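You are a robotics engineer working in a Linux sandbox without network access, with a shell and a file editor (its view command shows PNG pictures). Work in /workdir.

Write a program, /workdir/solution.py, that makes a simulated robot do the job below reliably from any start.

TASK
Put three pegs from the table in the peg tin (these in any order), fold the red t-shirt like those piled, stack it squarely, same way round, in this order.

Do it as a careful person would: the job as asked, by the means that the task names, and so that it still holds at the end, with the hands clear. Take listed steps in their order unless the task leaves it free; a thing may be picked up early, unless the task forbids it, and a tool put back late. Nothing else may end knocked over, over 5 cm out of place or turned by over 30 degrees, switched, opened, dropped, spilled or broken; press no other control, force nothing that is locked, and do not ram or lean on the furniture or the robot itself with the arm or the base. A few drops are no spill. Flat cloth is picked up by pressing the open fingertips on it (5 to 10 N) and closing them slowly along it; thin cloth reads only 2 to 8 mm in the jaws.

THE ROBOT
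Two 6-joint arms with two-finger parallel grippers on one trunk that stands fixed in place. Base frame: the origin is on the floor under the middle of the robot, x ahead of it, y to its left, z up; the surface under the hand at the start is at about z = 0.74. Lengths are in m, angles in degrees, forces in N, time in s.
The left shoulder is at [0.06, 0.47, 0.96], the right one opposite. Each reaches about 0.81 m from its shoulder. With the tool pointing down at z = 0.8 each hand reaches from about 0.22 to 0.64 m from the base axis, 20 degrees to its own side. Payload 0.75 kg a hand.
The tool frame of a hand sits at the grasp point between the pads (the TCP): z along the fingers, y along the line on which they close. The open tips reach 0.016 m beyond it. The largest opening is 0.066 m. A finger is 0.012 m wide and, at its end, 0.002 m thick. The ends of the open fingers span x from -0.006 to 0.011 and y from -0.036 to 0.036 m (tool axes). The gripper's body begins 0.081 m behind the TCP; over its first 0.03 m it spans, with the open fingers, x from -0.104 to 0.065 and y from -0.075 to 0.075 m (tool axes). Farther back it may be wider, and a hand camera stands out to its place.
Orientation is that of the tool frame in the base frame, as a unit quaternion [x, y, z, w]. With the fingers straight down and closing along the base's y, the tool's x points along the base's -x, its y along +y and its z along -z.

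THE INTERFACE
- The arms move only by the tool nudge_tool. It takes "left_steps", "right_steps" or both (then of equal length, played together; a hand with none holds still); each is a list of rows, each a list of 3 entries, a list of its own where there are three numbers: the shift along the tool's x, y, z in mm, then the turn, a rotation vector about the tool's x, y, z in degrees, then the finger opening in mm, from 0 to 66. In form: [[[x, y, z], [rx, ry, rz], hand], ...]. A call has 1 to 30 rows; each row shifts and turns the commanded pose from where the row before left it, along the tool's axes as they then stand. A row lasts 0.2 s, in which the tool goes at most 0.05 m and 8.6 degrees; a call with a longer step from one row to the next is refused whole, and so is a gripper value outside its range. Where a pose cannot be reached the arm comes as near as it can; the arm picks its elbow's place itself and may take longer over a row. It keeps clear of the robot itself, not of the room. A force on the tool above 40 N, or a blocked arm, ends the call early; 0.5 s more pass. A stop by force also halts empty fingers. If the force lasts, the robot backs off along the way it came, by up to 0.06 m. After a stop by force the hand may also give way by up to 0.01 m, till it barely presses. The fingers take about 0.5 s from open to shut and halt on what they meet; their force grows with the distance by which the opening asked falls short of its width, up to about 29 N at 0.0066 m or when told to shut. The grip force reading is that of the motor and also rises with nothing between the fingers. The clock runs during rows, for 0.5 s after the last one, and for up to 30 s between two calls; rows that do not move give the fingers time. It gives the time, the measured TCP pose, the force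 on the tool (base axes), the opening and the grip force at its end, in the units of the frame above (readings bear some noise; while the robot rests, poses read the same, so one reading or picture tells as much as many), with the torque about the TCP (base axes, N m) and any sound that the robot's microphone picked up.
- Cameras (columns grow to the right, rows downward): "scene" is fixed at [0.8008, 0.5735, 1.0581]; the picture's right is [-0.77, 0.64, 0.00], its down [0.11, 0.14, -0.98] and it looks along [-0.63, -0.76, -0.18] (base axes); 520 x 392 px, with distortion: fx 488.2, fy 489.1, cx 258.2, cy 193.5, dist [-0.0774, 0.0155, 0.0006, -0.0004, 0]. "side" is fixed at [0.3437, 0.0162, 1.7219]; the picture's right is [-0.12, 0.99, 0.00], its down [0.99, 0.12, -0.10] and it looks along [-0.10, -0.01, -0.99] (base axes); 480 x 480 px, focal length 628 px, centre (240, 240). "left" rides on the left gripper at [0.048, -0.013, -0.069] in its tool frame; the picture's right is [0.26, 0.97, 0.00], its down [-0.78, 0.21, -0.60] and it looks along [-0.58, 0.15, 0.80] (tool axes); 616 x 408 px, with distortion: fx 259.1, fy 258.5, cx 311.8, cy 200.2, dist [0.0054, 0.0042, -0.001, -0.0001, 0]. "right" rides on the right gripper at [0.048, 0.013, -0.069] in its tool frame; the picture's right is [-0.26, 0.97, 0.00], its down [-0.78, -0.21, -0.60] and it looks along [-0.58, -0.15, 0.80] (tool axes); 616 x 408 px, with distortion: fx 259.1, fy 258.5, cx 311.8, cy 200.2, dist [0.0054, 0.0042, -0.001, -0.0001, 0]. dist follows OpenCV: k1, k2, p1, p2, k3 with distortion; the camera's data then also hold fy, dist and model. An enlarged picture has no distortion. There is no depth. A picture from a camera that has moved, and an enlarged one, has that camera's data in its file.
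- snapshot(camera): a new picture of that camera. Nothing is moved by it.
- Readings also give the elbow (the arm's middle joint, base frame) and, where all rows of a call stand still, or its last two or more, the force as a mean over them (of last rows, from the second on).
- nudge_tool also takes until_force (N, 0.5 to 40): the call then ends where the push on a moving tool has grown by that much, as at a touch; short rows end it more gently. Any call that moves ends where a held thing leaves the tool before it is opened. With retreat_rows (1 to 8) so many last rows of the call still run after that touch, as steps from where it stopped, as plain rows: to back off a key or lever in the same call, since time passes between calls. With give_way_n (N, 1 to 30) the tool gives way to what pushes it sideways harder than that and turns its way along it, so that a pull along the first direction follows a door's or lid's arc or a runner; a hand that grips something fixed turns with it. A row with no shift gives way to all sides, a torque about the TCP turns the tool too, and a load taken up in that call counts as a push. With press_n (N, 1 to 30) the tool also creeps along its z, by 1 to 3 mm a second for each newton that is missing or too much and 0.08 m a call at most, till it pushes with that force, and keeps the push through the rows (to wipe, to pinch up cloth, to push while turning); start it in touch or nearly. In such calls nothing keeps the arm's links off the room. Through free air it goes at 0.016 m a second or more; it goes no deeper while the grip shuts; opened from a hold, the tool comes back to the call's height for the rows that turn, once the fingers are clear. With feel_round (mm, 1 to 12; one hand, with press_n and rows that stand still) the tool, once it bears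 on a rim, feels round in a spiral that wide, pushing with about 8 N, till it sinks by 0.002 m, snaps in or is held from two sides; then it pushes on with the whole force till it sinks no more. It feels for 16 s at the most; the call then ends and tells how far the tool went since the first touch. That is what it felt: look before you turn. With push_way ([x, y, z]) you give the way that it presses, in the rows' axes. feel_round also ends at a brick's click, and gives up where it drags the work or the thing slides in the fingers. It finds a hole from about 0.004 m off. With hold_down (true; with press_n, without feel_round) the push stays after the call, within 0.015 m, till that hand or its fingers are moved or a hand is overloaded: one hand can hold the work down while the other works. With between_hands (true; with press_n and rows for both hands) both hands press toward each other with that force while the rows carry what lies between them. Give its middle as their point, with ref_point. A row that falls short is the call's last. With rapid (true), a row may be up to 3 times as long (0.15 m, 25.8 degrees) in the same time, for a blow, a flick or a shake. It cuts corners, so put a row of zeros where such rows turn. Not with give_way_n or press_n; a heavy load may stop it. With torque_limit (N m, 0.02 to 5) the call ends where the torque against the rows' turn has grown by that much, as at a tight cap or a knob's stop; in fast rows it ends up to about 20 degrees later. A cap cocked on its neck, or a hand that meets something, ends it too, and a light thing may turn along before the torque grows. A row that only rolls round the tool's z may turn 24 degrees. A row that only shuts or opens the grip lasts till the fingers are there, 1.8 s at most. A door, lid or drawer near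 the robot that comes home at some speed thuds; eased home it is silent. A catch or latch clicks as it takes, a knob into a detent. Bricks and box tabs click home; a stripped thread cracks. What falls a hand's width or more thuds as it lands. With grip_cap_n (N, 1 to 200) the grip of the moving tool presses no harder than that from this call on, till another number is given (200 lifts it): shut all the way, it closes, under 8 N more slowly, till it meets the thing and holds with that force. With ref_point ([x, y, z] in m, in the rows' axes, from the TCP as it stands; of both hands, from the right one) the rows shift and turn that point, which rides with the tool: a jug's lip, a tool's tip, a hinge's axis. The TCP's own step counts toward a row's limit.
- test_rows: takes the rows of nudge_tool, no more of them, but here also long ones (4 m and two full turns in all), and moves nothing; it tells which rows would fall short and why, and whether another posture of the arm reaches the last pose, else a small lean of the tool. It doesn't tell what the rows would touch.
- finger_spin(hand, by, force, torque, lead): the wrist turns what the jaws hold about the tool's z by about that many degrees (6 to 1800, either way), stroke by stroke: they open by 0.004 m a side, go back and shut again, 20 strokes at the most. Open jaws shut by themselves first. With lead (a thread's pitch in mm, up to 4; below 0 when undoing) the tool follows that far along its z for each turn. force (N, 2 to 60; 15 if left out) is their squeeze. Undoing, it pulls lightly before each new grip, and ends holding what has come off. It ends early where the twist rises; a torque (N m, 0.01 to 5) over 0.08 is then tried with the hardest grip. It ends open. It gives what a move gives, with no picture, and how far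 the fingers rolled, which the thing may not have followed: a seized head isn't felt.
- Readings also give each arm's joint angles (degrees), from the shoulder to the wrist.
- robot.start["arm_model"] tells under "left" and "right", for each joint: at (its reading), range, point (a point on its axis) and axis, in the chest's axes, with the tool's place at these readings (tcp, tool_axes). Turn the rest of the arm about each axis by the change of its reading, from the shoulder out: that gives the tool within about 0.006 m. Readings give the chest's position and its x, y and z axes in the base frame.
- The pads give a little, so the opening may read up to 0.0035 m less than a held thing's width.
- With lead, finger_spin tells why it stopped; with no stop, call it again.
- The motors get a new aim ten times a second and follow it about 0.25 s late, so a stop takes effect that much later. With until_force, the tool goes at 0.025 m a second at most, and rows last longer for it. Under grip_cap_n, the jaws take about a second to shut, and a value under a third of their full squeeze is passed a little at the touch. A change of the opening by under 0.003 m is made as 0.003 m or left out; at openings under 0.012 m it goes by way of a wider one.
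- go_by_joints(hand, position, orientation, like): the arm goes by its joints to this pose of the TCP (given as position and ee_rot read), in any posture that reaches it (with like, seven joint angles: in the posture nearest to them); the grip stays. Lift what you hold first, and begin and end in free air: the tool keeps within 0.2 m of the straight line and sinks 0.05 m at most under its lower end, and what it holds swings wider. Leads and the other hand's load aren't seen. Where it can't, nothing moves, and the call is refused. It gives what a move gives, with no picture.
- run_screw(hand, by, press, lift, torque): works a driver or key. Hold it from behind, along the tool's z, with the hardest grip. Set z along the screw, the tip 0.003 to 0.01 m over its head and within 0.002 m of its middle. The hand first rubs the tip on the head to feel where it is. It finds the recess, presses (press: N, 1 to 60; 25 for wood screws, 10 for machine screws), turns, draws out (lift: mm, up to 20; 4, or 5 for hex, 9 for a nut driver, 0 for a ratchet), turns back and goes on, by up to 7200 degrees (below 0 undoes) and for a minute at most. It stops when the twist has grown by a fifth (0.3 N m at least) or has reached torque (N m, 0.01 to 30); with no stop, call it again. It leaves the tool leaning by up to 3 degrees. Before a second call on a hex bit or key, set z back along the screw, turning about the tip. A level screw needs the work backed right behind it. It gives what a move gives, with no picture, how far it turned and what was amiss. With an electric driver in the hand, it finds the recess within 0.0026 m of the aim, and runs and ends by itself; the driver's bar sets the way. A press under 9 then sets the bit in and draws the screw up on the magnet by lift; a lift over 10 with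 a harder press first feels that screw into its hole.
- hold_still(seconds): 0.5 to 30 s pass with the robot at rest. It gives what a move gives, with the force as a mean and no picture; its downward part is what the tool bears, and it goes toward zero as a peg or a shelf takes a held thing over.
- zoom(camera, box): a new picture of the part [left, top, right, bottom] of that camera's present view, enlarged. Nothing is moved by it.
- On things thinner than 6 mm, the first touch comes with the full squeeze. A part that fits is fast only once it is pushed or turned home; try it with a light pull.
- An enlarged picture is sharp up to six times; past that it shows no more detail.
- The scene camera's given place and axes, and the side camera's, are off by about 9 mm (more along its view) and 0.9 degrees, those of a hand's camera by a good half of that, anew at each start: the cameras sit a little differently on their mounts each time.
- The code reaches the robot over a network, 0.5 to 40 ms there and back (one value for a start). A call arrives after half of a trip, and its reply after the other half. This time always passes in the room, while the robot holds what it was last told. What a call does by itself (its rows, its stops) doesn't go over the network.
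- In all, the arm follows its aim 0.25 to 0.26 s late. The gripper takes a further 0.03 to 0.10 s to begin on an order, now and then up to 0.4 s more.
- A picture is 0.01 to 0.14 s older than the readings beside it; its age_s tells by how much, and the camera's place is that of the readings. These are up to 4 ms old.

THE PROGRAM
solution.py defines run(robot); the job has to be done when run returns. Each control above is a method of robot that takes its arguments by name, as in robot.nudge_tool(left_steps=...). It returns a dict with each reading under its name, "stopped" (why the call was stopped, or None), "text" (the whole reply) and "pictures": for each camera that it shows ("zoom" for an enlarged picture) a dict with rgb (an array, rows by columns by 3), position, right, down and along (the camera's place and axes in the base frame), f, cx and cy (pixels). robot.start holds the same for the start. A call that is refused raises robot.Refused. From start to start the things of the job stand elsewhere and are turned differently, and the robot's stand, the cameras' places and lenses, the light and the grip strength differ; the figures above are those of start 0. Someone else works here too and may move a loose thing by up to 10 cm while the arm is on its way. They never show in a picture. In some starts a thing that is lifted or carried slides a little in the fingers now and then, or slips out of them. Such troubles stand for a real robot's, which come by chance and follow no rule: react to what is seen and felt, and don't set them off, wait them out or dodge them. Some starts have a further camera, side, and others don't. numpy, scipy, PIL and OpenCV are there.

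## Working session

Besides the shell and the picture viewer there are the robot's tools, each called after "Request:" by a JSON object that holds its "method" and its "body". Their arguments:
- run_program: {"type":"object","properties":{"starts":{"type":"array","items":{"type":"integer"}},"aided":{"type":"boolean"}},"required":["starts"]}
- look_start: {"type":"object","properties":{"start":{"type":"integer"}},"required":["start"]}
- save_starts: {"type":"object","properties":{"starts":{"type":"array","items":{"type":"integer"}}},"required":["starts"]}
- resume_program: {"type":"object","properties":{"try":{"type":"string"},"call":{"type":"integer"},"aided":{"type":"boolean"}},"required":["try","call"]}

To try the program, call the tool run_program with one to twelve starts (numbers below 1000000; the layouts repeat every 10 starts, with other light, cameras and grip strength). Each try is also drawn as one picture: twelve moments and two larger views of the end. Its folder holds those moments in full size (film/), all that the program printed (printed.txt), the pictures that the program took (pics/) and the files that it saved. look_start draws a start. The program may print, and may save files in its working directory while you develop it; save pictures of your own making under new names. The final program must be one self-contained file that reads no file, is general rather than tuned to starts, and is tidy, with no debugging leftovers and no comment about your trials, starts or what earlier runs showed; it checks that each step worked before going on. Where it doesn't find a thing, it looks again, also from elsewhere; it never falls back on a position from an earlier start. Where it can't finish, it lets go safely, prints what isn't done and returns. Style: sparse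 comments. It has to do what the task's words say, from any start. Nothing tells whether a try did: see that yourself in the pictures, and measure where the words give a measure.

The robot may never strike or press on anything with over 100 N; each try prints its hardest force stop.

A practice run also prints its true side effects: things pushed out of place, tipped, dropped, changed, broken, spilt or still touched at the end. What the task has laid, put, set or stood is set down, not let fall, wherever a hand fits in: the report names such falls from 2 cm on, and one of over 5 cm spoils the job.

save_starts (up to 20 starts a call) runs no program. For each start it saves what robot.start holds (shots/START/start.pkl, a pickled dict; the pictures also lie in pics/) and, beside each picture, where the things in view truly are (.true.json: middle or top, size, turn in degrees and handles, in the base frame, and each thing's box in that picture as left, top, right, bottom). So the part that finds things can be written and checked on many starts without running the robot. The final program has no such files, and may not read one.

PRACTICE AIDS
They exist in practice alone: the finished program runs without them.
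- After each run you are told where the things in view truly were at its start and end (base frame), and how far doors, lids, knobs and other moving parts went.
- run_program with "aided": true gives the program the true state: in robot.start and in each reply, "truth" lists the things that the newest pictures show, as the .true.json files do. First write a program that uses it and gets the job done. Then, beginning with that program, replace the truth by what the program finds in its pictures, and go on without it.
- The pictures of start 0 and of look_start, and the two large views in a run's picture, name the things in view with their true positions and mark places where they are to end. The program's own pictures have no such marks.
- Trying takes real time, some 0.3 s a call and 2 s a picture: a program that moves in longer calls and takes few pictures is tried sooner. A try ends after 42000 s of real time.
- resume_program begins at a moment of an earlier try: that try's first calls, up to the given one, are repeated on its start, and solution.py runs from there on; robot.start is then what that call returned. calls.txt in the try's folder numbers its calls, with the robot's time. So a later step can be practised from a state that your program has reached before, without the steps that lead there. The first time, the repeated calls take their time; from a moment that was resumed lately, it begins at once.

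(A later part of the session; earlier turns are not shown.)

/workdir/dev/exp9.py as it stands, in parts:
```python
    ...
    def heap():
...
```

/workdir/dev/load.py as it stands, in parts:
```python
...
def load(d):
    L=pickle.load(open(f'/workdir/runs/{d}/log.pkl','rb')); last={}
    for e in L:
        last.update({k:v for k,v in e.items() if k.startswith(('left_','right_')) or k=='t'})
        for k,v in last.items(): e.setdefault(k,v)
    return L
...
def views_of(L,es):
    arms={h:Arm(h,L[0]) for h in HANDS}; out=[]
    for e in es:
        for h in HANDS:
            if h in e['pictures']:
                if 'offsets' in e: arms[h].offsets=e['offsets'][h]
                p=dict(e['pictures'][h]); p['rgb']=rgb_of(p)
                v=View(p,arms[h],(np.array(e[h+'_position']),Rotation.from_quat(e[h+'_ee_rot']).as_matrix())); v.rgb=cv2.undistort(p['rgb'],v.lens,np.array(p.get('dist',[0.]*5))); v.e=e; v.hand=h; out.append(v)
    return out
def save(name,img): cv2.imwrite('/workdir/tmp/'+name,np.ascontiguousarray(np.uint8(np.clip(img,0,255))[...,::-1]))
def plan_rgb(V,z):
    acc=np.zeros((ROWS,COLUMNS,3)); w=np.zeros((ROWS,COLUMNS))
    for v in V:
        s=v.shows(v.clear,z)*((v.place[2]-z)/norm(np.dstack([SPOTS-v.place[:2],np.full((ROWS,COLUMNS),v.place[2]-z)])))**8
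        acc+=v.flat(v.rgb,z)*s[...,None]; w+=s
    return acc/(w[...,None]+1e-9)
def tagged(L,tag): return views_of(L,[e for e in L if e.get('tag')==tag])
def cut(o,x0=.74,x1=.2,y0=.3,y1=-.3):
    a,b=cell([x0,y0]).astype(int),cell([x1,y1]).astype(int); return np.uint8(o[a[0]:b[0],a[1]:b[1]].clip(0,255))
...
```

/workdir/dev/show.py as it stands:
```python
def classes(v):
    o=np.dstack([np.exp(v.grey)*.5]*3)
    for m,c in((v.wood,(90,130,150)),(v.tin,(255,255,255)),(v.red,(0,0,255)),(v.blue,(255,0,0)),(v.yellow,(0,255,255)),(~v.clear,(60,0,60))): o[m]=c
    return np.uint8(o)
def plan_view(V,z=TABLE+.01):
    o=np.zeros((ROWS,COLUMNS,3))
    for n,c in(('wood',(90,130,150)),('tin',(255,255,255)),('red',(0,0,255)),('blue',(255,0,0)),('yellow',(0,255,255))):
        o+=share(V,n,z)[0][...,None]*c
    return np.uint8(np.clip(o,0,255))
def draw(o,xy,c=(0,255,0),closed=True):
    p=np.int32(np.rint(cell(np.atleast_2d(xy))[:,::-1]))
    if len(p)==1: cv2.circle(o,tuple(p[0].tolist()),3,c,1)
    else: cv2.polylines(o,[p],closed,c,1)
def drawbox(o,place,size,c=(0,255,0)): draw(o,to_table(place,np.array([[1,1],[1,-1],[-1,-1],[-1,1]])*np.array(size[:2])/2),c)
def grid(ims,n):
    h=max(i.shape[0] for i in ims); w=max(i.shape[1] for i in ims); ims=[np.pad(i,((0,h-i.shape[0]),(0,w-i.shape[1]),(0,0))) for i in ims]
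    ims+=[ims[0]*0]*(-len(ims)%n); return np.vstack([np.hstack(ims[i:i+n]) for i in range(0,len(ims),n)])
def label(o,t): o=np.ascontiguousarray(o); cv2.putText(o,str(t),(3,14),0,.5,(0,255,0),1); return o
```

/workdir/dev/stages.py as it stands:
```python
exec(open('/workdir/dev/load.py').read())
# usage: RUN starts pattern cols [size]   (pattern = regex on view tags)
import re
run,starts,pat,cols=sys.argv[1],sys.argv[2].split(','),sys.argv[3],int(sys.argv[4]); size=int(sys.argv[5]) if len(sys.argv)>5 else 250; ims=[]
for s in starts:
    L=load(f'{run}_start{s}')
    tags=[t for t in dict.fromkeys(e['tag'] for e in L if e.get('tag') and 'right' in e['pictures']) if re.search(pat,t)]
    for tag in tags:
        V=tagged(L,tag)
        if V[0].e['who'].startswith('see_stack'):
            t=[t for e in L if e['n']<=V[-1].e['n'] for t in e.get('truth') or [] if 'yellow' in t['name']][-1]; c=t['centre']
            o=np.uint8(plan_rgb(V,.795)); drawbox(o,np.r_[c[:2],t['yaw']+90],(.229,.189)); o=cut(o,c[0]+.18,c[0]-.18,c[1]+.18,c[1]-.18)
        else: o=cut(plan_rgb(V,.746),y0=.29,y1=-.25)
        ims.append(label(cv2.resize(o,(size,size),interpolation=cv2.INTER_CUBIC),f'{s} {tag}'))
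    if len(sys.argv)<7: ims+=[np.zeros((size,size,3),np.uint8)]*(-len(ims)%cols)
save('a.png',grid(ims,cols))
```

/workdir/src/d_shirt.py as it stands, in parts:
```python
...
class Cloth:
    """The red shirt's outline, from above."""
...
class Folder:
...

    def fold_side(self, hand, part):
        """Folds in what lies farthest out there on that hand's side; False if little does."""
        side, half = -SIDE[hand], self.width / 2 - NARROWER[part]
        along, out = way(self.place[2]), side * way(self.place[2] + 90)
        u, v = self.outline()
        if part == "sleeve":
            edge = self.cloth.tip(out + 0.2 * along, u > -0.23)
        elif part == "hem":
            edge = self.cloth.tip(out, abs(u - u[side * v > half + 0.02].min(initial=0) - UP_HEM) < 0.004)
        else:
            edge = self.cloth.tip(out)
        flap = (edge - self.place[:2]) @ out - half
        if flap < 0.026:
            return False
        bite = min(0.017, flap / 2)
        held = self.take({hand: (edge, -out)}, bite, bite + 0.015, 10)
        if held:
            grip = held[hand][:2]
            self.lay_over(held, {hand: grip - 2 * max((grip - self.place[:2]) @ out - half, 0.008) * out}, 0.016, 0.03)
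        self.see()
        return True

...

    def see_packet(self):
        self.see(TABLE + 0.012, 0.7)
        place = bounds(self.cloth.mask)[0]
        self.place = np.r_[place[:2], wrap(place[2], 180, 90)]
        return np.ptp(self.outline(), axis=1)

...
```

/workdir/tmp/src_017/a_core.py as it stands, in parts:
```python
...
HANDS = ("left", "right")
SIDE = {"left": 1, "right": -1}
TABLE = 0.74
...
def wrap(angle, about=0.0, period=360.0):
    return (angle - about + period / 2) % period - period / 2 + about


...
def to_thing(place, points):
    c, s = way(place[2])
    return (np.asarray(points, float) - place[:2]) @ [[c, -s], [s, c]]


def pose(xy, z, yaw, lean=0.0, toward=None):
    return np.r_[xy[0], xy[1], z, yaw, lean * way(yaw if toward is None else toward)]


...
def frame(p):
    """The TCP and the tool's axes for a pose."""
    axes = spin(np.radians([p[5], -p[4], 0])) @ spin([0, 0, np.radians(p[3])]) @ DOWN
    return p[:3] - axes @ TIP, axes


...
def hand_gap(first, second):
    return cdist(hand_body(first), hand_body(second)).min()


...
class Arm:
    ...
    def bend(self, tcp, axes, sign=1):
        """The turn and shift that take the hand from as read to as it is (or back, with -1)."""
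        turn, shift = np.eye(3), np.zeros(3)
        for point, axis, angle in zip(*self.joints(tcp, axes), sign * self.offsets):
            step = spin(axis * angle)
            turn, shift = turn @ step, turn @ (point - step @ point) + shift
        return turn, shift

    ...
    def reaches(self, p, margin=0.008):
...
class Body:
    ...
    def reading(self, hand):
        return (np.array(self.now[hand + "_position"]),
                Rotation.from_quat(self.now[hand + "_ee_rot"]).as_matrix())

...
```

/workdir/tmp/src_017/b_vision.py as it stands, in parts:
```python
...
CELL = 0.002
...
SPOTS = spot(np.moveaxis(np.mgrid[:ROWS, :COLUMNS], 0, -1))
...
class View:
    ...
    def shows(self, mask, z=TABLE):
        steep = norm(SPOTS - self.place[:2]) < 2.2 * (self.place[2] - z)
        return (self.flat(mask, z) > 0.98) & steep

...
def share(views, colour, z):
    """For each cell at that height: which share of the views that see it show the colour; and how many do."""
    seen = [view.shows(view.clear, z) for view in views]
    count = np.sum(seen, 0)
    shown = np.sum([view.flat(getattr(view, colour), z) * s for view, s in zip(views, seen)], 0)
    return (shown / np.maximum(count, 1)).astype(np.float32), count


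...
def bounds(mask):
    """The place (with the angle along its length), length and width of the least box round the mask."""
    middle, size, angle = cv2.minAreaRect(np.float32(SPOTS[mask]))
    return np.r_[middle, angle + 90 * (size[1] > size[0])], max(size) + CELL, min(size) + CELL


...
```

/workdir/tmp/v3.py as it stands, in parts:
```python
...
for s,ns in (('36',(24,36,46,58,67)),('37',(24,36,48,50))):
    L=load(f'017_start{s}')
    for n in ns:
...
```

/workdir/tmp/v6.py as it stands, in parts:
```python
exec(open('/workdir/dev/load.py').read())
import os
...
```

View /workdir/tmp/a.png

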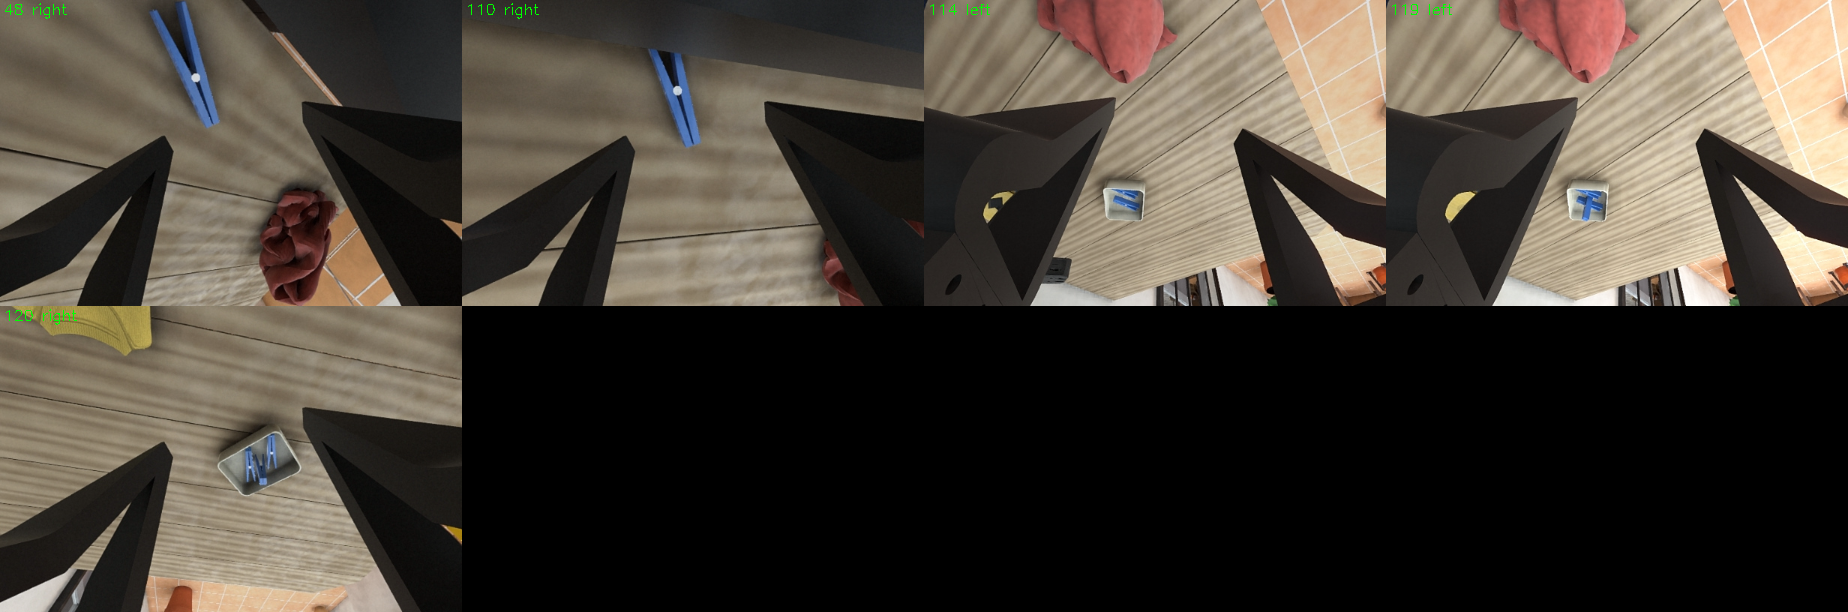

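```bash
cd /workdir && grep -n -E "FAILED|^LOCATE|^TAKE|^SEE" runs/017_start29/log.txt | cut -c1-260 | head -60; grep -h FAILED runs/01[2-7]_*/log.txt | sed -E 's/^#[0-9]+ //; s/rows.*FAILED/FAILED/' | cut -c1-170 | sort | uniq -c | sort -rn | head -30; python - <<'E'
import json
for t in json.load(open('/workdir/shots/31/pics/000_side.true.json')) if 0 else []: pass
import glob
f=glob.glob('/workdir/shots/31/**/*side*.true.json',recursive=True)[0]
d=json.load(open(f)); d=d if isinstance(d,list) else d.get('things',d)
for t in d: print({k:v for k,v in t.items() if k!='box'})
E
```

```text
156:SEE 1.spread  place None pile [0.391, -0.385, 15.267]
158:LOCATE [0.367, 0.326, 80.435] misfit 0.773 sleeves -0.077 up False
165:SEE 2.open_heap  place [0.367, 0.326, 80.435] pile [0.391, -0.385, 15.267]
176:TAKE <lambda><open_heap<spread<work ({left:([0.244, 0.31] [0.805, -0.594]), right:([0.338, 0.132] [-0.076, 0.997])} 0.025 0.045 40 {left:27.838, right:27.838} 0.06) -> {left:[0.261, 0.299, 0.74, 37.838, 0.0, 0.0], right:[0.338, 0.156, 0.744, 57.838, 15.969
192:SEE 3.open_heap  place [0.367, 0.326, 80.435] pile [0.391, -0.385, 15.267]
203:TAKE <lambda><open_heap<spread<work ({left:([0.506, -0.051] [-0.574, 0.819]), right:([0.273, -0.023] [0.574, 0.819])} 0.022 0.036 40 {left:-115, right:-35}) -> {left:[0.496, -0.033, 0.744, -95.0, 3.624, -27.42], right:[0.284, -0.008, 0.74, -35.0, 0.0, 0.0]
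224:SEE 4.spread  place [0.367, 0.326, 80.435] pile [0.391, -0.385, 15.267]
226:LOCATE [0.262, 0.043, 177.451] misfit 0.053 sleeves 0.044 up False
236:TAKE <lambda><spread_by_shoulders<spread<work ({left:([0.318, 0.181] [0.924, -0.383]), right:([0.294, -0.098] [0.954, 0.3])} 0.018 0.032 40) -> {left:[0.332, 0.175, 0.74, -112.549, 0.0, 0.0], right:[0.308, -0.094, 0.74, 107.451, 0.0, 0.0]}
237:#159 lay<spread_by_shoulders<spread<work rows 22 t 207.8 real 1824 FAILED stopped in row 19 (right hand): the held thing left the tool; the commanded pose is now the measured one 
257:SEE 5.spread  place [0.262, 0.043, 177.451] pile [0.391, -0.385, 15.267]
259:LOCATE [0.508, 0.035, -66.94] misfit 0.67 sleeves 0.009 up False
266:SEE 6.open_heap  place [0.508, 0.035, -66.94] pile [0.391, -0.385, 15.267]
277:TAKE <lambda><open_heap<spread<work ({left:([0.678, 0.248] [-0.818, -0.575]), right:([0.544, 0.048] [-0.137, 0.991])} 0.025 0.045 40 {left:-33.822, right:-33.822} 0.06) -> {left:[0.66, 0.237, 0.743, -33.822, 14.954, -10.019], right:[0.541, 0.068, 0.745, 6.
298:SEE 7.spread  place [0.508, 0.035, -66.94] pile [0.391, -0.385, 15.267]
300:LOCATE [0.69, -0.092, -26.45] misfit 0.559 sleeves 0.026 up False
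307:SEE 8.open_heap  place [0.69, -0.092, -26.45] pile [0.391, -0.385, 15.267]
333:TAKE <lambda><open_heap<spread<work ({left:([0.64, 0.142] [-0.317, -0.948]), right:([0.666, -0.142] [-0.856, 0.518])} 0.025 0.045 40 {left:5.231, right:5.231} 0.06) -> None
340:SEE 9.spread  place [0.69, -0.092, -26.45] pile [0.391, -0.385, 15.267]
342:LOCATE [0.691, -0.093, -7.585] misfit 0.482 sleeves 0.023 up False
349:SEE 10.open_heap  place [0.691, -0.093, -7.585] pile [0.391, -0.385, 15.267]
360:TAKE <lambda><open_heap<spread<work ({left:([0.446, -0.034] [0.93, -0.367]), right:([0.552, -0.252] [0.11, 0.994])} 0.025 0.045 40 {left:25.931, right:25.931} 0.06) -> {left:[0.469, -0.043, 0.744, -14.069, 26.19, -6.564], right:[0.556, -0.231, 0.74, 25.931
381:SEE 11.spread  place [0.691, -0.093, -7.585] pile [0.391, -0.385, 15.267]
383:LOCATE [0.503, 0.199, 90.282] misfit 0.314 sleeves 0.006 up False
390:SEE 12.open_heap  place [0.503, 0.199, 90.282] pile [0.391, -0.385, 15.267]
401:TAKE <lambda><open_heap<spread<work ({left:([0.388, 0.16] [0.756, -0.655]), right:([0.496, -0.154] [0.189, 0.982])} 0.025 0.045 40 {left:18.981, right:18.981} 0.06) -> {left:[0.406, 0.147, 0.74, 18.981, 0.0, 0.0], right:[0.502, -0.133, 0.74, 18.981, 0.0, 0
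422:SEE 13.spread  place [0.503, 0.199, 90.282] pile [0.391, -0.385, 15.267]
424:LOCATE [0.401, -0.115, -141.951] misfit 0.386 sleeves 0.022 up False
431:SEE 14.open_heap  place [0.401, -0.115, -141.951] pile [0.391, -0.385, 15.267]
442:TAKE <lambda><open_heap<spread<work ({left:([0.66, 0.17] [-0.627, -0.779]), right:([0.39, 0.128] [0.713, -0.701])} 0.025 0.045 40 {left:-81.158, right:-81.158} 0.06) -> {left:[0.648, 0.153, 0.744, -61.158, 14.472, -26.279], right:[0.404, 0.111, 0.744, -101
463:SEE 15.spread  place [0.401, -0.115, -141.951] pile [0.391, -0.385, 15.267]
465:LOCATE [0.444, -0.143, -99.831] misfit 0.46 sleeves 0.009 up False
472:SEE 16.open_heap  place [0.444, -0.143, -99.831] pile [0.391, -0.385, 15.267]
489:TAKE <lambda><open_heap<spread<work ({left:([0.654, 0.156] [-0.616, -0.788]), right:([0.386, 0.104] [0.805, -0.593])} 0.025 0.045 40 {left:-79.019, right:-79.019} 0.06) -> {left:[0.641, 0.129, 0.744, -59.019, 15.442, -25.72], right:[0.403, 0.089, 0.743, -8
510:SEE 17.spread  place [0.444, -0.143, -99.831] pile [0.391, -0.385, 15.267]
512:LOCATE [0.48, 0.016, 172.563] misfit 0.543 sleeves -0.02 up False
519:SEE 18.open_heap  place [0.48, 0.016, 172.563] pile [0.391, -0.385, 15.267]
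545:TAKE <lambda><open_heap<spread<work ({left:([0.63, 0.164] [-0.179, -0.984]), right:([0.486, -0.152] [0.656, 0.755])} 0.025 0.045 40 {left:-24.499, right:-24.499} 0.06) -> None
     10 pinch<take<take_end<fold_over FAILED None 
      9 take<open_heap<spread FAILED None 
      7 pick_peg<stow_pegs<work FAILED stopped in row 7 (right hand): the arm was blocked (hand on something outside); the commanded pose is now the measured one 
      3 take<take_end<fold_over<fold FAILED None 
      2 take<stack_strip FAILED None 
      2 slide_pile<return_pile<<module><_run_code FAILED None 
      2 put_down<lay_over<fold_over<fold FAILED None 
      2 pinch<take<take_end<fold_over FAILED stopped in row 6 (right hand): the force on the tool passed its limit at 40 N (the readings are from after the stop); the commanded p
      2 let_go<put_down<stack<work FAILED None 
      2 let_go<put_down<lay_over<fold_over FAILED None 
      2 let_go<put_down FAILED None 
      2 lay_over<fold_over<fold<work FAILED None 
      1 take<take_end<fold_over<fold FAILED stopped in row 4 (left hand): the held thing left the tool; the commanded pose is now the measured one 
      1 take<stack FAILED None 
      1 take<fold FAILED None 
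      1 stack<work<<module><_run_code FAILED None 
      1 put_down<stack<work<<module> FAILED None 
      1 pinch<take<take_end<stack FAILED stopped in row 3 (right hand): the force on the tool passed its limit at 40 N (the readings are from after the stop); the commanded pose 
      1 pinch<take<take_end<fold_over FAILED stopped in row 6 (left hand): the force on the tool passed its limit at 46 N (the readings are from after the stop); the commanded po
      1 pinch<take<take_end<fold_over FAILED stopped in row 5 (right hand): the force on the tool passed its limit at 49 N (the readings are from after the stop); the commanded p
      1 pinch<take<take_end<fold_over FAILED stopped in row 5 (right hand): the force on the tool passed its limit at 40 N (the readings are from after the stop); the commanded p
      1 pinch<take<take_end<fold_over FAILED stopped in row 3 (right hand): the force on the tool passed its limit at 58 N (the readings are from after the stop); the commanded p
      1 pinch<take<take_end<fold_over FAILED stopped in row 3 (left hand): the force on the tool passed its limit at 60 N (the readings are from after the stop); the commanded po
      1 pinch<take<take_end<fold_over FAILED stopped in row 2 (right hand): the force on the tool passed its limit at 54 N (the readings are from after the stop); the commanded p
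      1 pinch<take<take_end<fold_over FAILED stopped in row 2 (left hand): the force on the tool passed its limit at 54 N (the readings are from after the stop); the commanded po
      1 pick_peg<stow_pegs<work<<module> FAILED stopped in row 2 (right hand): the held thing left the tool; the commanded pose is now the measured one 
      1 pick_peg<stow_pegs<work FAILED stopped in row 7 (right hand): the arm was blocked (upper arm on something outside); the commanded pose is now the measured one 
      1 lay_over<fold_over<fold<work FAILED stopped in row 4 (left hand): the held thing left the tool; the commanded pose is now the measured one 
      1 lay_over<fold_over<fold<work FAILED stopped in row 23 (left hand): the held thing left the tool; the commanded pose is now the measured one 
      1 lay_over<fold_over<fold<work FAILED stopped in row 2 (right hand): the force on the tool passed its limit at 55 N (the readings are from after the stop); the commanded po
{'name': 'peg', 'centre': [0.227, -0.165, 0.748], 'size': [0.08, 0.009, 0.016], 'yaw': -128.0, 'tilt': 0, 'foot_top_z': [0.74, 0.756]}
{'name': 'peg tin', 'top': [0.693, -0.176, 0.744], 'size': [0.128, 0.098], 'yaw': -46.0}
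{'name': 'peg', 'centre': [0.265, -0.265, 0.748], 'size': [0.08, 0.009, 0.016], 'yaw': 54.0, 'tilt': 0, 'foot_top_z': [0.74, 0.756]}
{'name': 'peg', 'centre': [0.33, -0.16, 0.748], 'size': [0.08, 0.009, 0.016], 'yaw': 71.0, 'tilt': 0, 'foot_top_z': [0.74, 0.756]}
{'name': 'red t-shirt', 'centre': [0.376, 0.122, 0.773], 'corners': [[0.445, 0.081, 0.81], [0.463, 0.193, 0.745], [0.303, 0.215, 0.751], [0.305, 0.027, 0.752]], 'top_z': 0.843, 'own_corners': [[0.3, 0.064, 0.742], [0.337, 0.237, 0.745], [0.393, 0.188, 0.741], [0.371, 0.101, 0.741]], 'lies_open': 0.18, 'neck': [0.413, 0.178, 0.742]}
{'name': 'folded yellow t-shirt', 'centre': [0.427, -0.459, 0.771], 'size': [0.189, 0.229, 0.021], 'yaw': -95.0, 'tilt': 0, 'foot_top_z': [0.761, 0.782]}
{'name': 'peg jaw', 'centre': [0.319, -0.162, 0.748], 'moves': 'turns', 'axis': [0.0, 0.0, -1.0], 'pivot': [0.326, -0.159, 0.748], 'now': -0.0, 'shut_open': [0.0, 17.0]}
{'name': 'peg jaw', 'centre': [0.254, -0.263, 0.748], 'moves': 'turns', 'axis': [0.0, 0.0, -1.0], 'pivot': [0.261, -0.262, 0.748], 'now': -0.0, 'shut_open': [0.0, 17.0]}
{'name': 'folded blue t-shirt', 'centre': [0.425, -0.472, 0.75], 'size': [0.189, 0.229, 0.021], 'yaw': -97.0, 'tilt': 0, 'foot_top_z': [0.738, 0.762]}
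{'name': 'peg jaw', 'centre': [0.238, -0.168, 0.748], 'moves': 'turns', 'axis': [0.0, 0.0, -1.0], 'pivot': [0.231, -0.168, 0.748], 'now': -0.0, 'shut_open': [0.0, 17.0]}
{'name': 'peg tin', 'centre': [0.693, -0.176, 0.76], 'size': [0.14, 0.11, 0.04], 'yaw': -46.0, 'tilt': 0, 'foot_top_z': [0.74, 0.78]}
```

```bash
cd /workdir && python dev/stages.py 017 29 '.' 7 260 x
```

```text
(no output)
```

View /workdir/tmp/a.png

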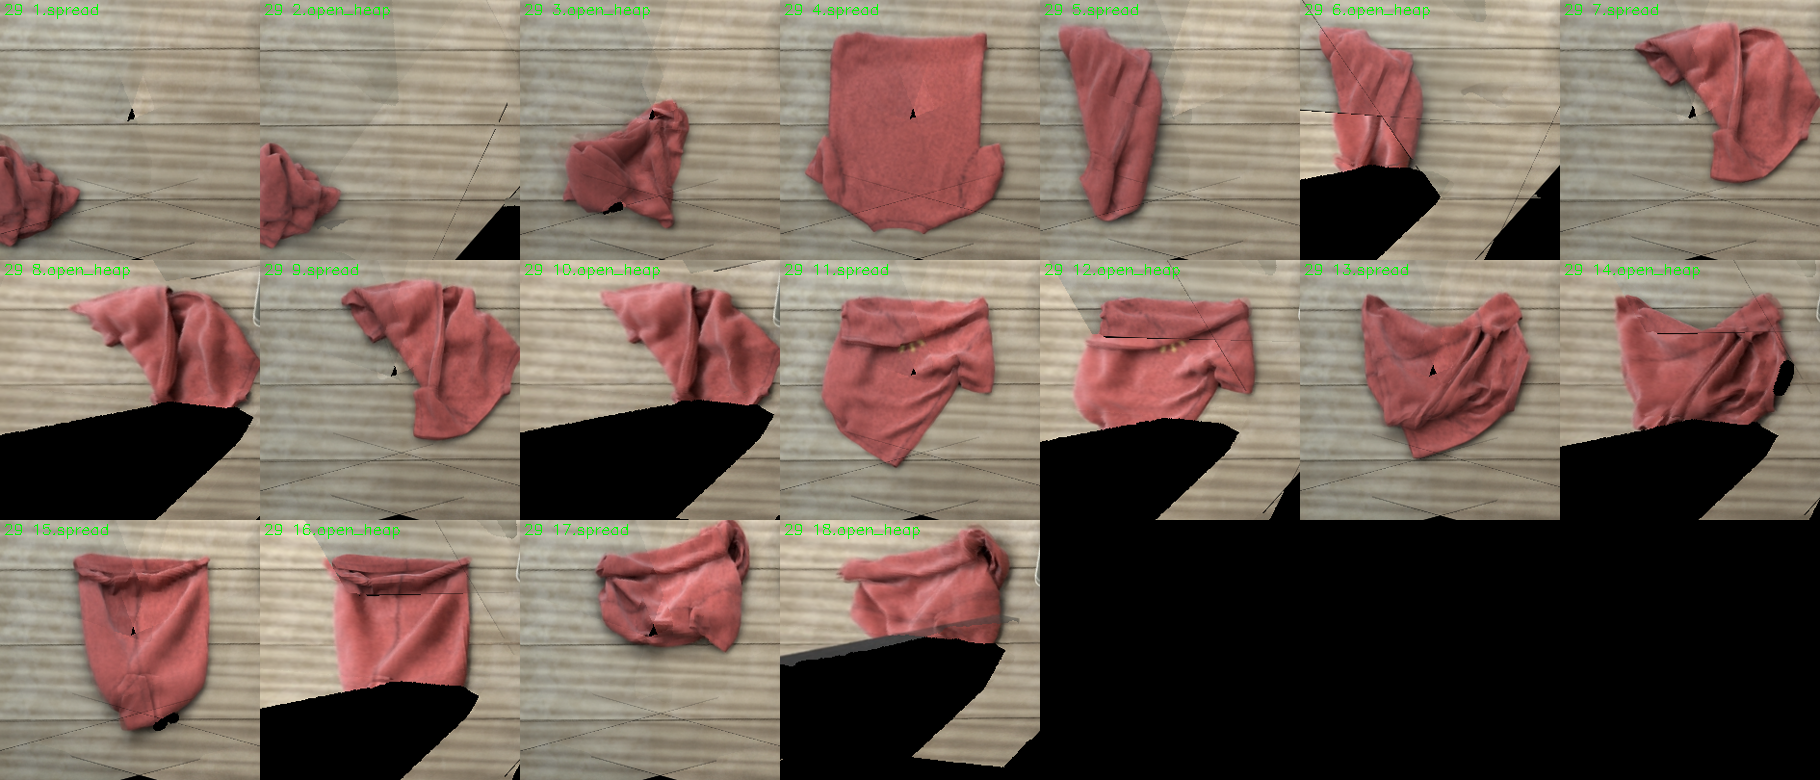

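```bash
cd /workdir; sed -n 236,256p runs/017_start29/log.txt | cut -c1-330
```

```text
TAKE <lambda><spread_by_shoulders<spread<work ({left:([0.318, 0.181] [0.924, -0.383]), right:([0.294, -0.098] [0.954, 0.3])} 0.018 0.032 40) -> {left:[0.332, 0.175, 0.74, -112.549, 0.0, 0.0], right:[0.308, -0.094, 0.74, 107.451, 0.0, 0.0]}
#159 lay<spread_by_shoulders<spread<work rows 22 t 207.8 real 1824 FAILED stopped in row 19 (right hand): the held thing left the tool; the commanded pose is now the measured one 
     l [0.684, 0.143, 1.12] [-70.0, 51.0, -27.0] e [-39.0, 2.0, 23.0] F [2.1, -1.3, 1.0] w 2.0 
     r [0.684, -0.131, 1.12] [70.0, 51.0, 28.0] e [-41.0, -1.0, 25.0] F [2.2, 1.7, 1.4] w 0.0
   PEEK 4.spread>lay1 {centre:(0.652 0.133 0.915), top_z:1.155, own_corners:((0.711 0.064 0.784) (0.613 0.195 0.742) (0.576 0.067 0.787) (0.632 0.179 1.047)), lies_open:0.17, neck:(0.598 0.141 1.038)}
#161 lay<spread_by_shoulders<spread<work rows 17 t 211.8 real 1920  
     l [0.284, 0.143, 0.765] [-70.0, -0.0, -0.0] e [7.0, -1.0, -1.0] F [4.3, -4.0, -3.0] w 2.0 
     r [0.284, -0.131, 0.765] [70.0, -0.0, 0.0] e [6.0, 2.0, 0.0] F [3.3, 4.4, -1.5] w 0.0
   PEEK 4.spread>lay2 {centre:(0.509 0.133 0.759), top_z:0.79, own_corners:((0.634 0.057 0.748) (0.603 0.197 0.741) (0.577 0.123 0.748) (0.36 0.177 0.741)), lies_open:0.38, neck:(0.38 0.108 0.742)}
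#163 put_down<lay<spread_by_shoulders<spread rows 2 t 212.8 real 1946  
     l [0.276, 0.143, 0.749] [-70.0, -0.0, -0.0] e [11.0, -5.0, 7.0] F [1.3, -0.7, 2.5] w 2.0 
     r [0.278, -0.132, 0.748] [70.0, -0.0, 0.0] e [10.0, 4.0, 8.0] F [1.5, 0.0, 1.3] w 0.0
#164 let_go<put_down<lay<spread_by_shoulders rows 6 t 214.5 real 1981  
     l [0.254, 0.151, 0.834] [-70.0, -0.0, -0.0] e [5.0, 2.0, -5.0] F [0.2, 0.6, -3.0] w 20.8 
     r [0.256, -0.14, 0.833] [70.0, -0.0, 0.0] e [5.0, -4.0, -6.0] F [-0.7, -0.5, -3.4] w 18.6
#165 see<spread<work<<module> rows 10 t 217.1 real 1989  
     l [0.27, 0.146, 1.07] [-0.0, -8.0, 0.0] e [-3.0, 1.0, 2.0] F [-4.4, 4.7, -3.4] w 65.8 
     r [0.27, -0.134, 1.07] [0.0, -8.0, -0.0] e [-4.0, -1.0, 1.0] F [-4.4, -4.8, -4.1] w 66.0
#168 see<spread<work<<module> rows 4 t 218.6 real 1996  
     l [0.4, 0.146, 1.04] [-0.0, -8.0, 0.0] e [-2.0, -1.0, 6.0] F [-7.2, 6.3, -3.8] w 65.8 
     r [0.4, -0.134, 1.04] [0.0, -8.0, -0.0] e [-2.0, 1.0, 6.0] F [-8.4, -6.7, -5.0] w 66.0
```

```bash
cd /workdir
cat > tmp/w1.py <<'E'
exec(open('/workdir/dev/load.py').read())
import re
table=(SPOTS[...,0]>.15)&(SPOTS[...,0]<.85)&(abs(SPOTS[...,1])<.3)
ims=[]
for run,starts in (('017',[28,30,31,32,33,34,35,38,39]),('014',range(20,32))):
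  for s in starts:
    L=load(f'{run}_start{s}')
    tags=[t for t in dict.fromkeys(e['tag'] for e in L if e.get('tag') and 'right' in e['pictures'])]
    side=[t for t in tags if 'fold_side' in t]; pk=[t for t in tags if 'see_packet' in t]
    if not side: continue
    c=Cloth(tagged(L,side[-1]),table,TABLE+.004,.55); p,l,w=bounds(c.mask)
    out=f'{run} {s} n{len(side)} strip {l:.3f} {w:.3f} fill {len(c.points)*CELL**2/l/w:.2f}'
    if pk:
        V=tagged(L,pk[0]); c=Cloth(V,table,TABLE+.012,.7); p,l,w=bounds(c.mask); p[2]=wrap(p[2],180,90); q=to_thing(p,c.points); l,w=np.ptp(q,axis=0)
        ys=(share(V,'yellow',TABLE+.02)[0]>.5)&c.mask; yy=to_thing(p,SPOTS[ys]).mean(0) if ys.any() else None
        out+=f' | packet {l:.3f} {w:.3f} fill {len(c.points)*CELL**2/l/w:.2f} at {np.round(p,3)} up {c.face_up} print {None if yy is None else np.round(yy,3)}'
        ims.append(label(cv2.resize(cut(plan_rgb(V,.752),.74,.38,.18,-.18),(250,250),interpolation=cv2.INTER_CUBIC),f'{run} {s} {l:.3f} {w:.3f} {len(c.points)*CELL**2/l/w:.2f}'))
    print(out,flush=True)
save('a.png',grid(ims,7))
E
python tmp/w1.py
```

```text
017 28 n4 strip 0.451 0.174 fill 0.89 | packet 0.232 0.180 fill 0.89 at [6.29000e-01 1.30000e-02 1.83013e+02] up True print [0.026 0.001]
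017 30 n4 strip 0.448 0.185 fill 0.86 | packet 0.233 0.192 fill 0.85 at [6.26000e-01 2.50000e-02 1.75711e+02] up True print [ 0.034 -0.004]
017 31 n4 strip 0.442 0.187 fill 0.87 | packet 0.223 0.190 fill 0.70 at [6.08000e-01 6.00000e-03 1.84764e+02] up False print None
017 32 n4 strip 0.446 0.194 fill 0.88 | packet 0.234 0.196 fill 0.73 at [6.20000e-01 2.90000e-02 1.82793e+02] up False print [0.052 0.017]
017 33 n4 strip 0.442 0.180 fill 0.90 | packet 0.236 0.182 fill 0.87 at [6.18e-01 1.30e-02 1.80e+02] up True print [0.039 0.002]
017 34 n4 strip 0.449 0.180 fill 0.89 | packet 0.252 0.194 fill 0.66 at [6.44e-01 1.10e-02 1.80e+02] up False print None
017 35 n4 strip 0.436 0.189 fill 0.88 | packet 0.244 0.196 fill 0.81 at [6.48e-01 3.00e-02 1.80e+02] up True print [0.036 0.007]
017 38 n4 strip 0.439 0.172 fill 0.92 | packet 0.240 0.178 fill 0.89 at [6.29000e-01 2.70000e-02 1.85807e+02] up True print [0.016 0.004]
017 39 n4 strip 0.440 0.175 fill 0.89 | packet 0.231 0.181 fill 0.90 at [6.11000e-01 9.00000e-03 1.76186e+02] up True print [ 0.014 -0.004]
014 20 n4 strip 0.442 0.175 fill 0.91 | packet 0.224 0.185 fill 0.70 at [6.11000e-01 3.70000e-02 1.85194e+02] up False print None
014 21 n4 strip 0.444 0.173 fill 0.89 | packet 0.187 0.387 fill 0.78 at [7.17000e-01 1.00000e-03 2.07621e+02] up False print None
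014 23 n4 strip 0.441 0.162 fill 0.89 | packet 0.222 0.158 fill 0.69 at [6.09000e-01 2.10000e-02 1.88531e+02] up False print None
014 24 n4 strip 0.440 0.180 fill 0.89 | packet 0.429 0.178 fill 0.89 at [4.3800e-01 2.0000e-02 1.8544e+02] up False print None
014 25 n4 strip 0.443 0.162 fill 0.90 | packet 0.221 0.172 fill 0.70 at [6.07000e-01 3.40000e-02 1.84399e+02] up False print None
014 26 n4 strip 0.443 0.180 fill 0.89 | packet 0.224 0.181 fill 0.90 at [5.7900e-01 3.6000e-02 1.8277e+02] up True print [ 0.051 -0.006]
014 27 n4 strip 0.438 0.171 fill 0.91 | packet 0.162 0.180 fill 0.79 at [6.29e-01 3.00e-02 1.80e+02] up False print None
014 28 n4 strip 0.449 0.192 fill 0.87 | packet 0.223 0.199 fill 0.87 at [6.08000e-01 3.80000e-02 1.82603e+02] up True print [ 0.039 -0.001]
014 29 n4 strip 0.436 0.175 fill 0.87 | packet 0.141 0.202 fill 0.78 at [6.50000e-01 4.30000e-02 1.83066e+02] up False print None
014 30 n4 strip 0.446 0.160 fill 0.91 | packet 0.202 0.181 fill 0.90 at [5.87000e-01 2.80000e-02 1.49036e+02] up True print [ 0.042 -0.012]
014 31 n4 strip 0.436 0.170 fill 0.90 | packet 0.420 0.170 fill 0.90 at [4.48e-01 1.50e-02 1.80e+02] up False print None
```

View /workdir/tmp/a.png

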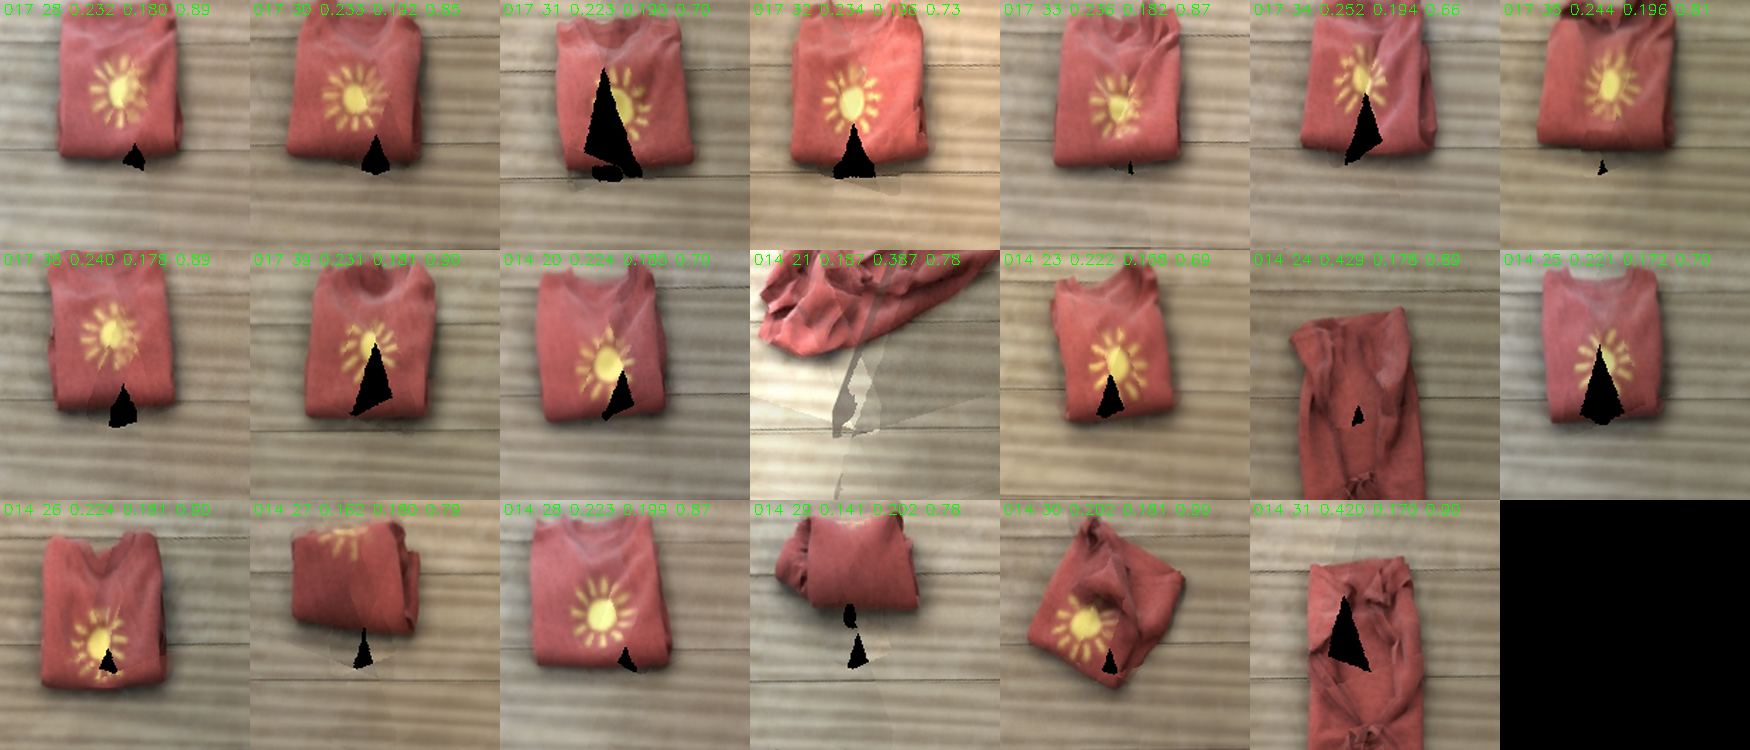

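```bash
cd /workdir && cat > tmp/w2.py <<'E'
exec(open('/workdir/dev/load.py').read())
import copy
reg=(SPOTS[...,0]>.21)&(SPOTS[...,0]<.76)&(abs(SPOTS[...,1])<.24)
base=[]
for s in (31,34,28,39,32):
    L=load(f'017_start{s}')
    tag=[e['tag'] for e in L if e.get('tag') and 'see_packet' in e['tag']][0]
    base.append(tagged(L,tag)[:2])
def moved(v,p):
    w=copy.copy(v); tcp,axes=v.arm.bend(*v.reading); turn,shift=v.arm.bend(*v.reading)
    t0,a0=turn@v.reading[0]+shift,turn@v.reading[1]; t1,a1=frame(p)
    w.place=t1+a1@a0.T@(v.place-t0); w.axes=a1@a0.T@v.axes
    return w
def count(V,stops):
    return sum(moved(v,pose((x,y*SIDE[v.hand]),z,yaw*SIDE[v.hand],lean)).shows(v.clear,TABLE+.012).astype(int) for x,y,z,yaw,lean in stops for v in V)
first=(.27,.14,1.07,0,-8); res=[]
for y in (.115,.14,.17,.2):
  for x in (.4,.44,.48):
    for yaw,lean in ((0,-8),(0,-16),(-15,-8),(15,-8),(-30,-8),(-30,-16)):
        st=(x,y,1.04,yaw,lean)
        ps={h:pose((x,y*SIDE[h]),1.04,yaw*SIDE[h],lean) for h in HANDS}
        if hand_gap(*ps.values())<.045 or not all(v.arm.reaches(ps[v.hand]) for v in base[0]): continue
        cs=[count(V,[first,st]) for V in base]
        res.append((sum(((c==0)&reg).sum() for c in cs),sum(((c<2)&reg).sum() for c in cs),st))
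for r in sorted(res)[:14]: print(r)
print([r for r in res if r[2]==(.4,.14,1.04,0,-8)])
best=sorted(res)[0][2]
save('a.png',grid([cut(np.dstack([count(V,[first,st])*60]*3),.8,.2,.3,-.3) for st in ((.4,.14,1.04,0,-8),best) for V in base],5))
E
python tmp/w2.py
```

```text
(np.int64(591), np.int64(46809), (0.4, 0.17, 1.04, 15, -8))
(np.int64(642), np.int64(41701), (0.4, 0.14, 1.04, 15, -8))
(np.int64(891), np.int64(38140), (0.44, 0.17, 1.04, 0, -8))
(np.int64(958), np.int64(36274), (0.4, 0.115, 1.04, 15, -8))
(np.int64(1081), np.int64(46369), (0.44, 0.2, 1.04, 0, -8))
(np.int64(1206), np.int64(57223), (0.4, 0.2, 1.04, 15, -8))
(np.int64(1324), np.int64(47560), (0.4, 0.2, 1.04, 0, -8))
(np.int64(1420), np.int64(48989), (0.44, 0.2, 1.04, 0, -16))
(np.int64(1666), np.int64(26806), (0.4, 0.14, 1.04, -30, -8))
(np.int64(1815), np.int64(38715), (0.4, 0.17, 1.04, 0, -8))
(np.int64(2146), np.int64(36901), (0.44, 0.2, 1.04, -15, -8))
(np.int64(2399), np.int64(29588), (0.44, 0.17, 1.04, -15, -8))
(np.int64(2438), np.int64(30894), (0.4, 0.14, 1.04, 0, -8))
(np.int64(2962), np.int64(25224), (0.4, 0.115, 1.04, 0, -8))
[(np.int64(2438), np.int64(30894), (0.4, 0.14, 1.04, 0, -8))]
```

```bash
cd /workdir && python - <<'E'
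src=open('tmp/w2.py').read().split("first=(.27")[0]
exec(src)
two=[(.27,.14,1.07,0,-8),(.4,.14,1.04,0,-8)]
c2=[count(V,two) for V in base]; res=[]
for y in (.12,.14,.18):
  for x in (.36,.44,.52):
    for yaw,lean in ((25,-8),(40,-8),(-30,-8),(-45,-8),(-30,0),(-60,-8)):
        st=(x,y,1.02,yaw,lean)
        ps={h:pose((x,y*SIDE[h]),1.02,yaw*SIDE[h],lean) for h in HANDS}
        if hand_gap(*ps.values())<.05 or not all(v.arm.reaches(ps[v.hand]) for v in base[0]): continue
        cs=[c+count(V,[st]) for c,V in zip(c2,base)]
        res.append((int(sum(((c==0)&reg).sum() for c in cs)),int(sum(((c<2)&reg).sum() for c in cs)),st,round(hand_gap(*ps.values()),3)))
for r in sorted(res)[:12]: print(r)
best=sorted(res)[0][2]
save('a.png',grid([cut(np.dstack([count(V,two+st)*42]*3),.8,.2,.3,-.3) for st in ([],[best]) for V in base],5))
E
```

```text
(0, 5742, (0.36, 0.14, 1.02, -45, -8), np.float64(0.065))
(0, 7338, (0.36, 0.18, 1.02, -45, -8), np.float64(0.145))
(0, 8459, (0.36, 0.18, 1.02, -60, -8), np.float64(0.116))
(45, 12546, (0.44, 0.18, 1.02, -60, -8), np.float64(0.116))
(183, 14332, (0.36, 0.18, 1.02, -30, -8), np.float64(0.177))
(222, 10093, (0.36, 0.14, 1.02, -30, -8), np.float64(0.097))
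(257, 7048, (0.36, 0.12, 1.02, -30, -8), np.float64(0.057))
(475, 18474, (0.44, 0.18, 1.02, -45, -8), np.float64(0.145))
(501, 4906, (0.36, 0.12, 1.02, 40, -8), np.float64(0.107))
(512, 6241, (0.36, 0.14, 1.02, 40, -8), np.float64(0.147))
(512, 9820, (0.36, 0.18, 1.02, 40, -8), np.float64(0.227))
(512, 13615, (0.36, 0.12, 1.02, -30, 0), np.float64(0.078))
```

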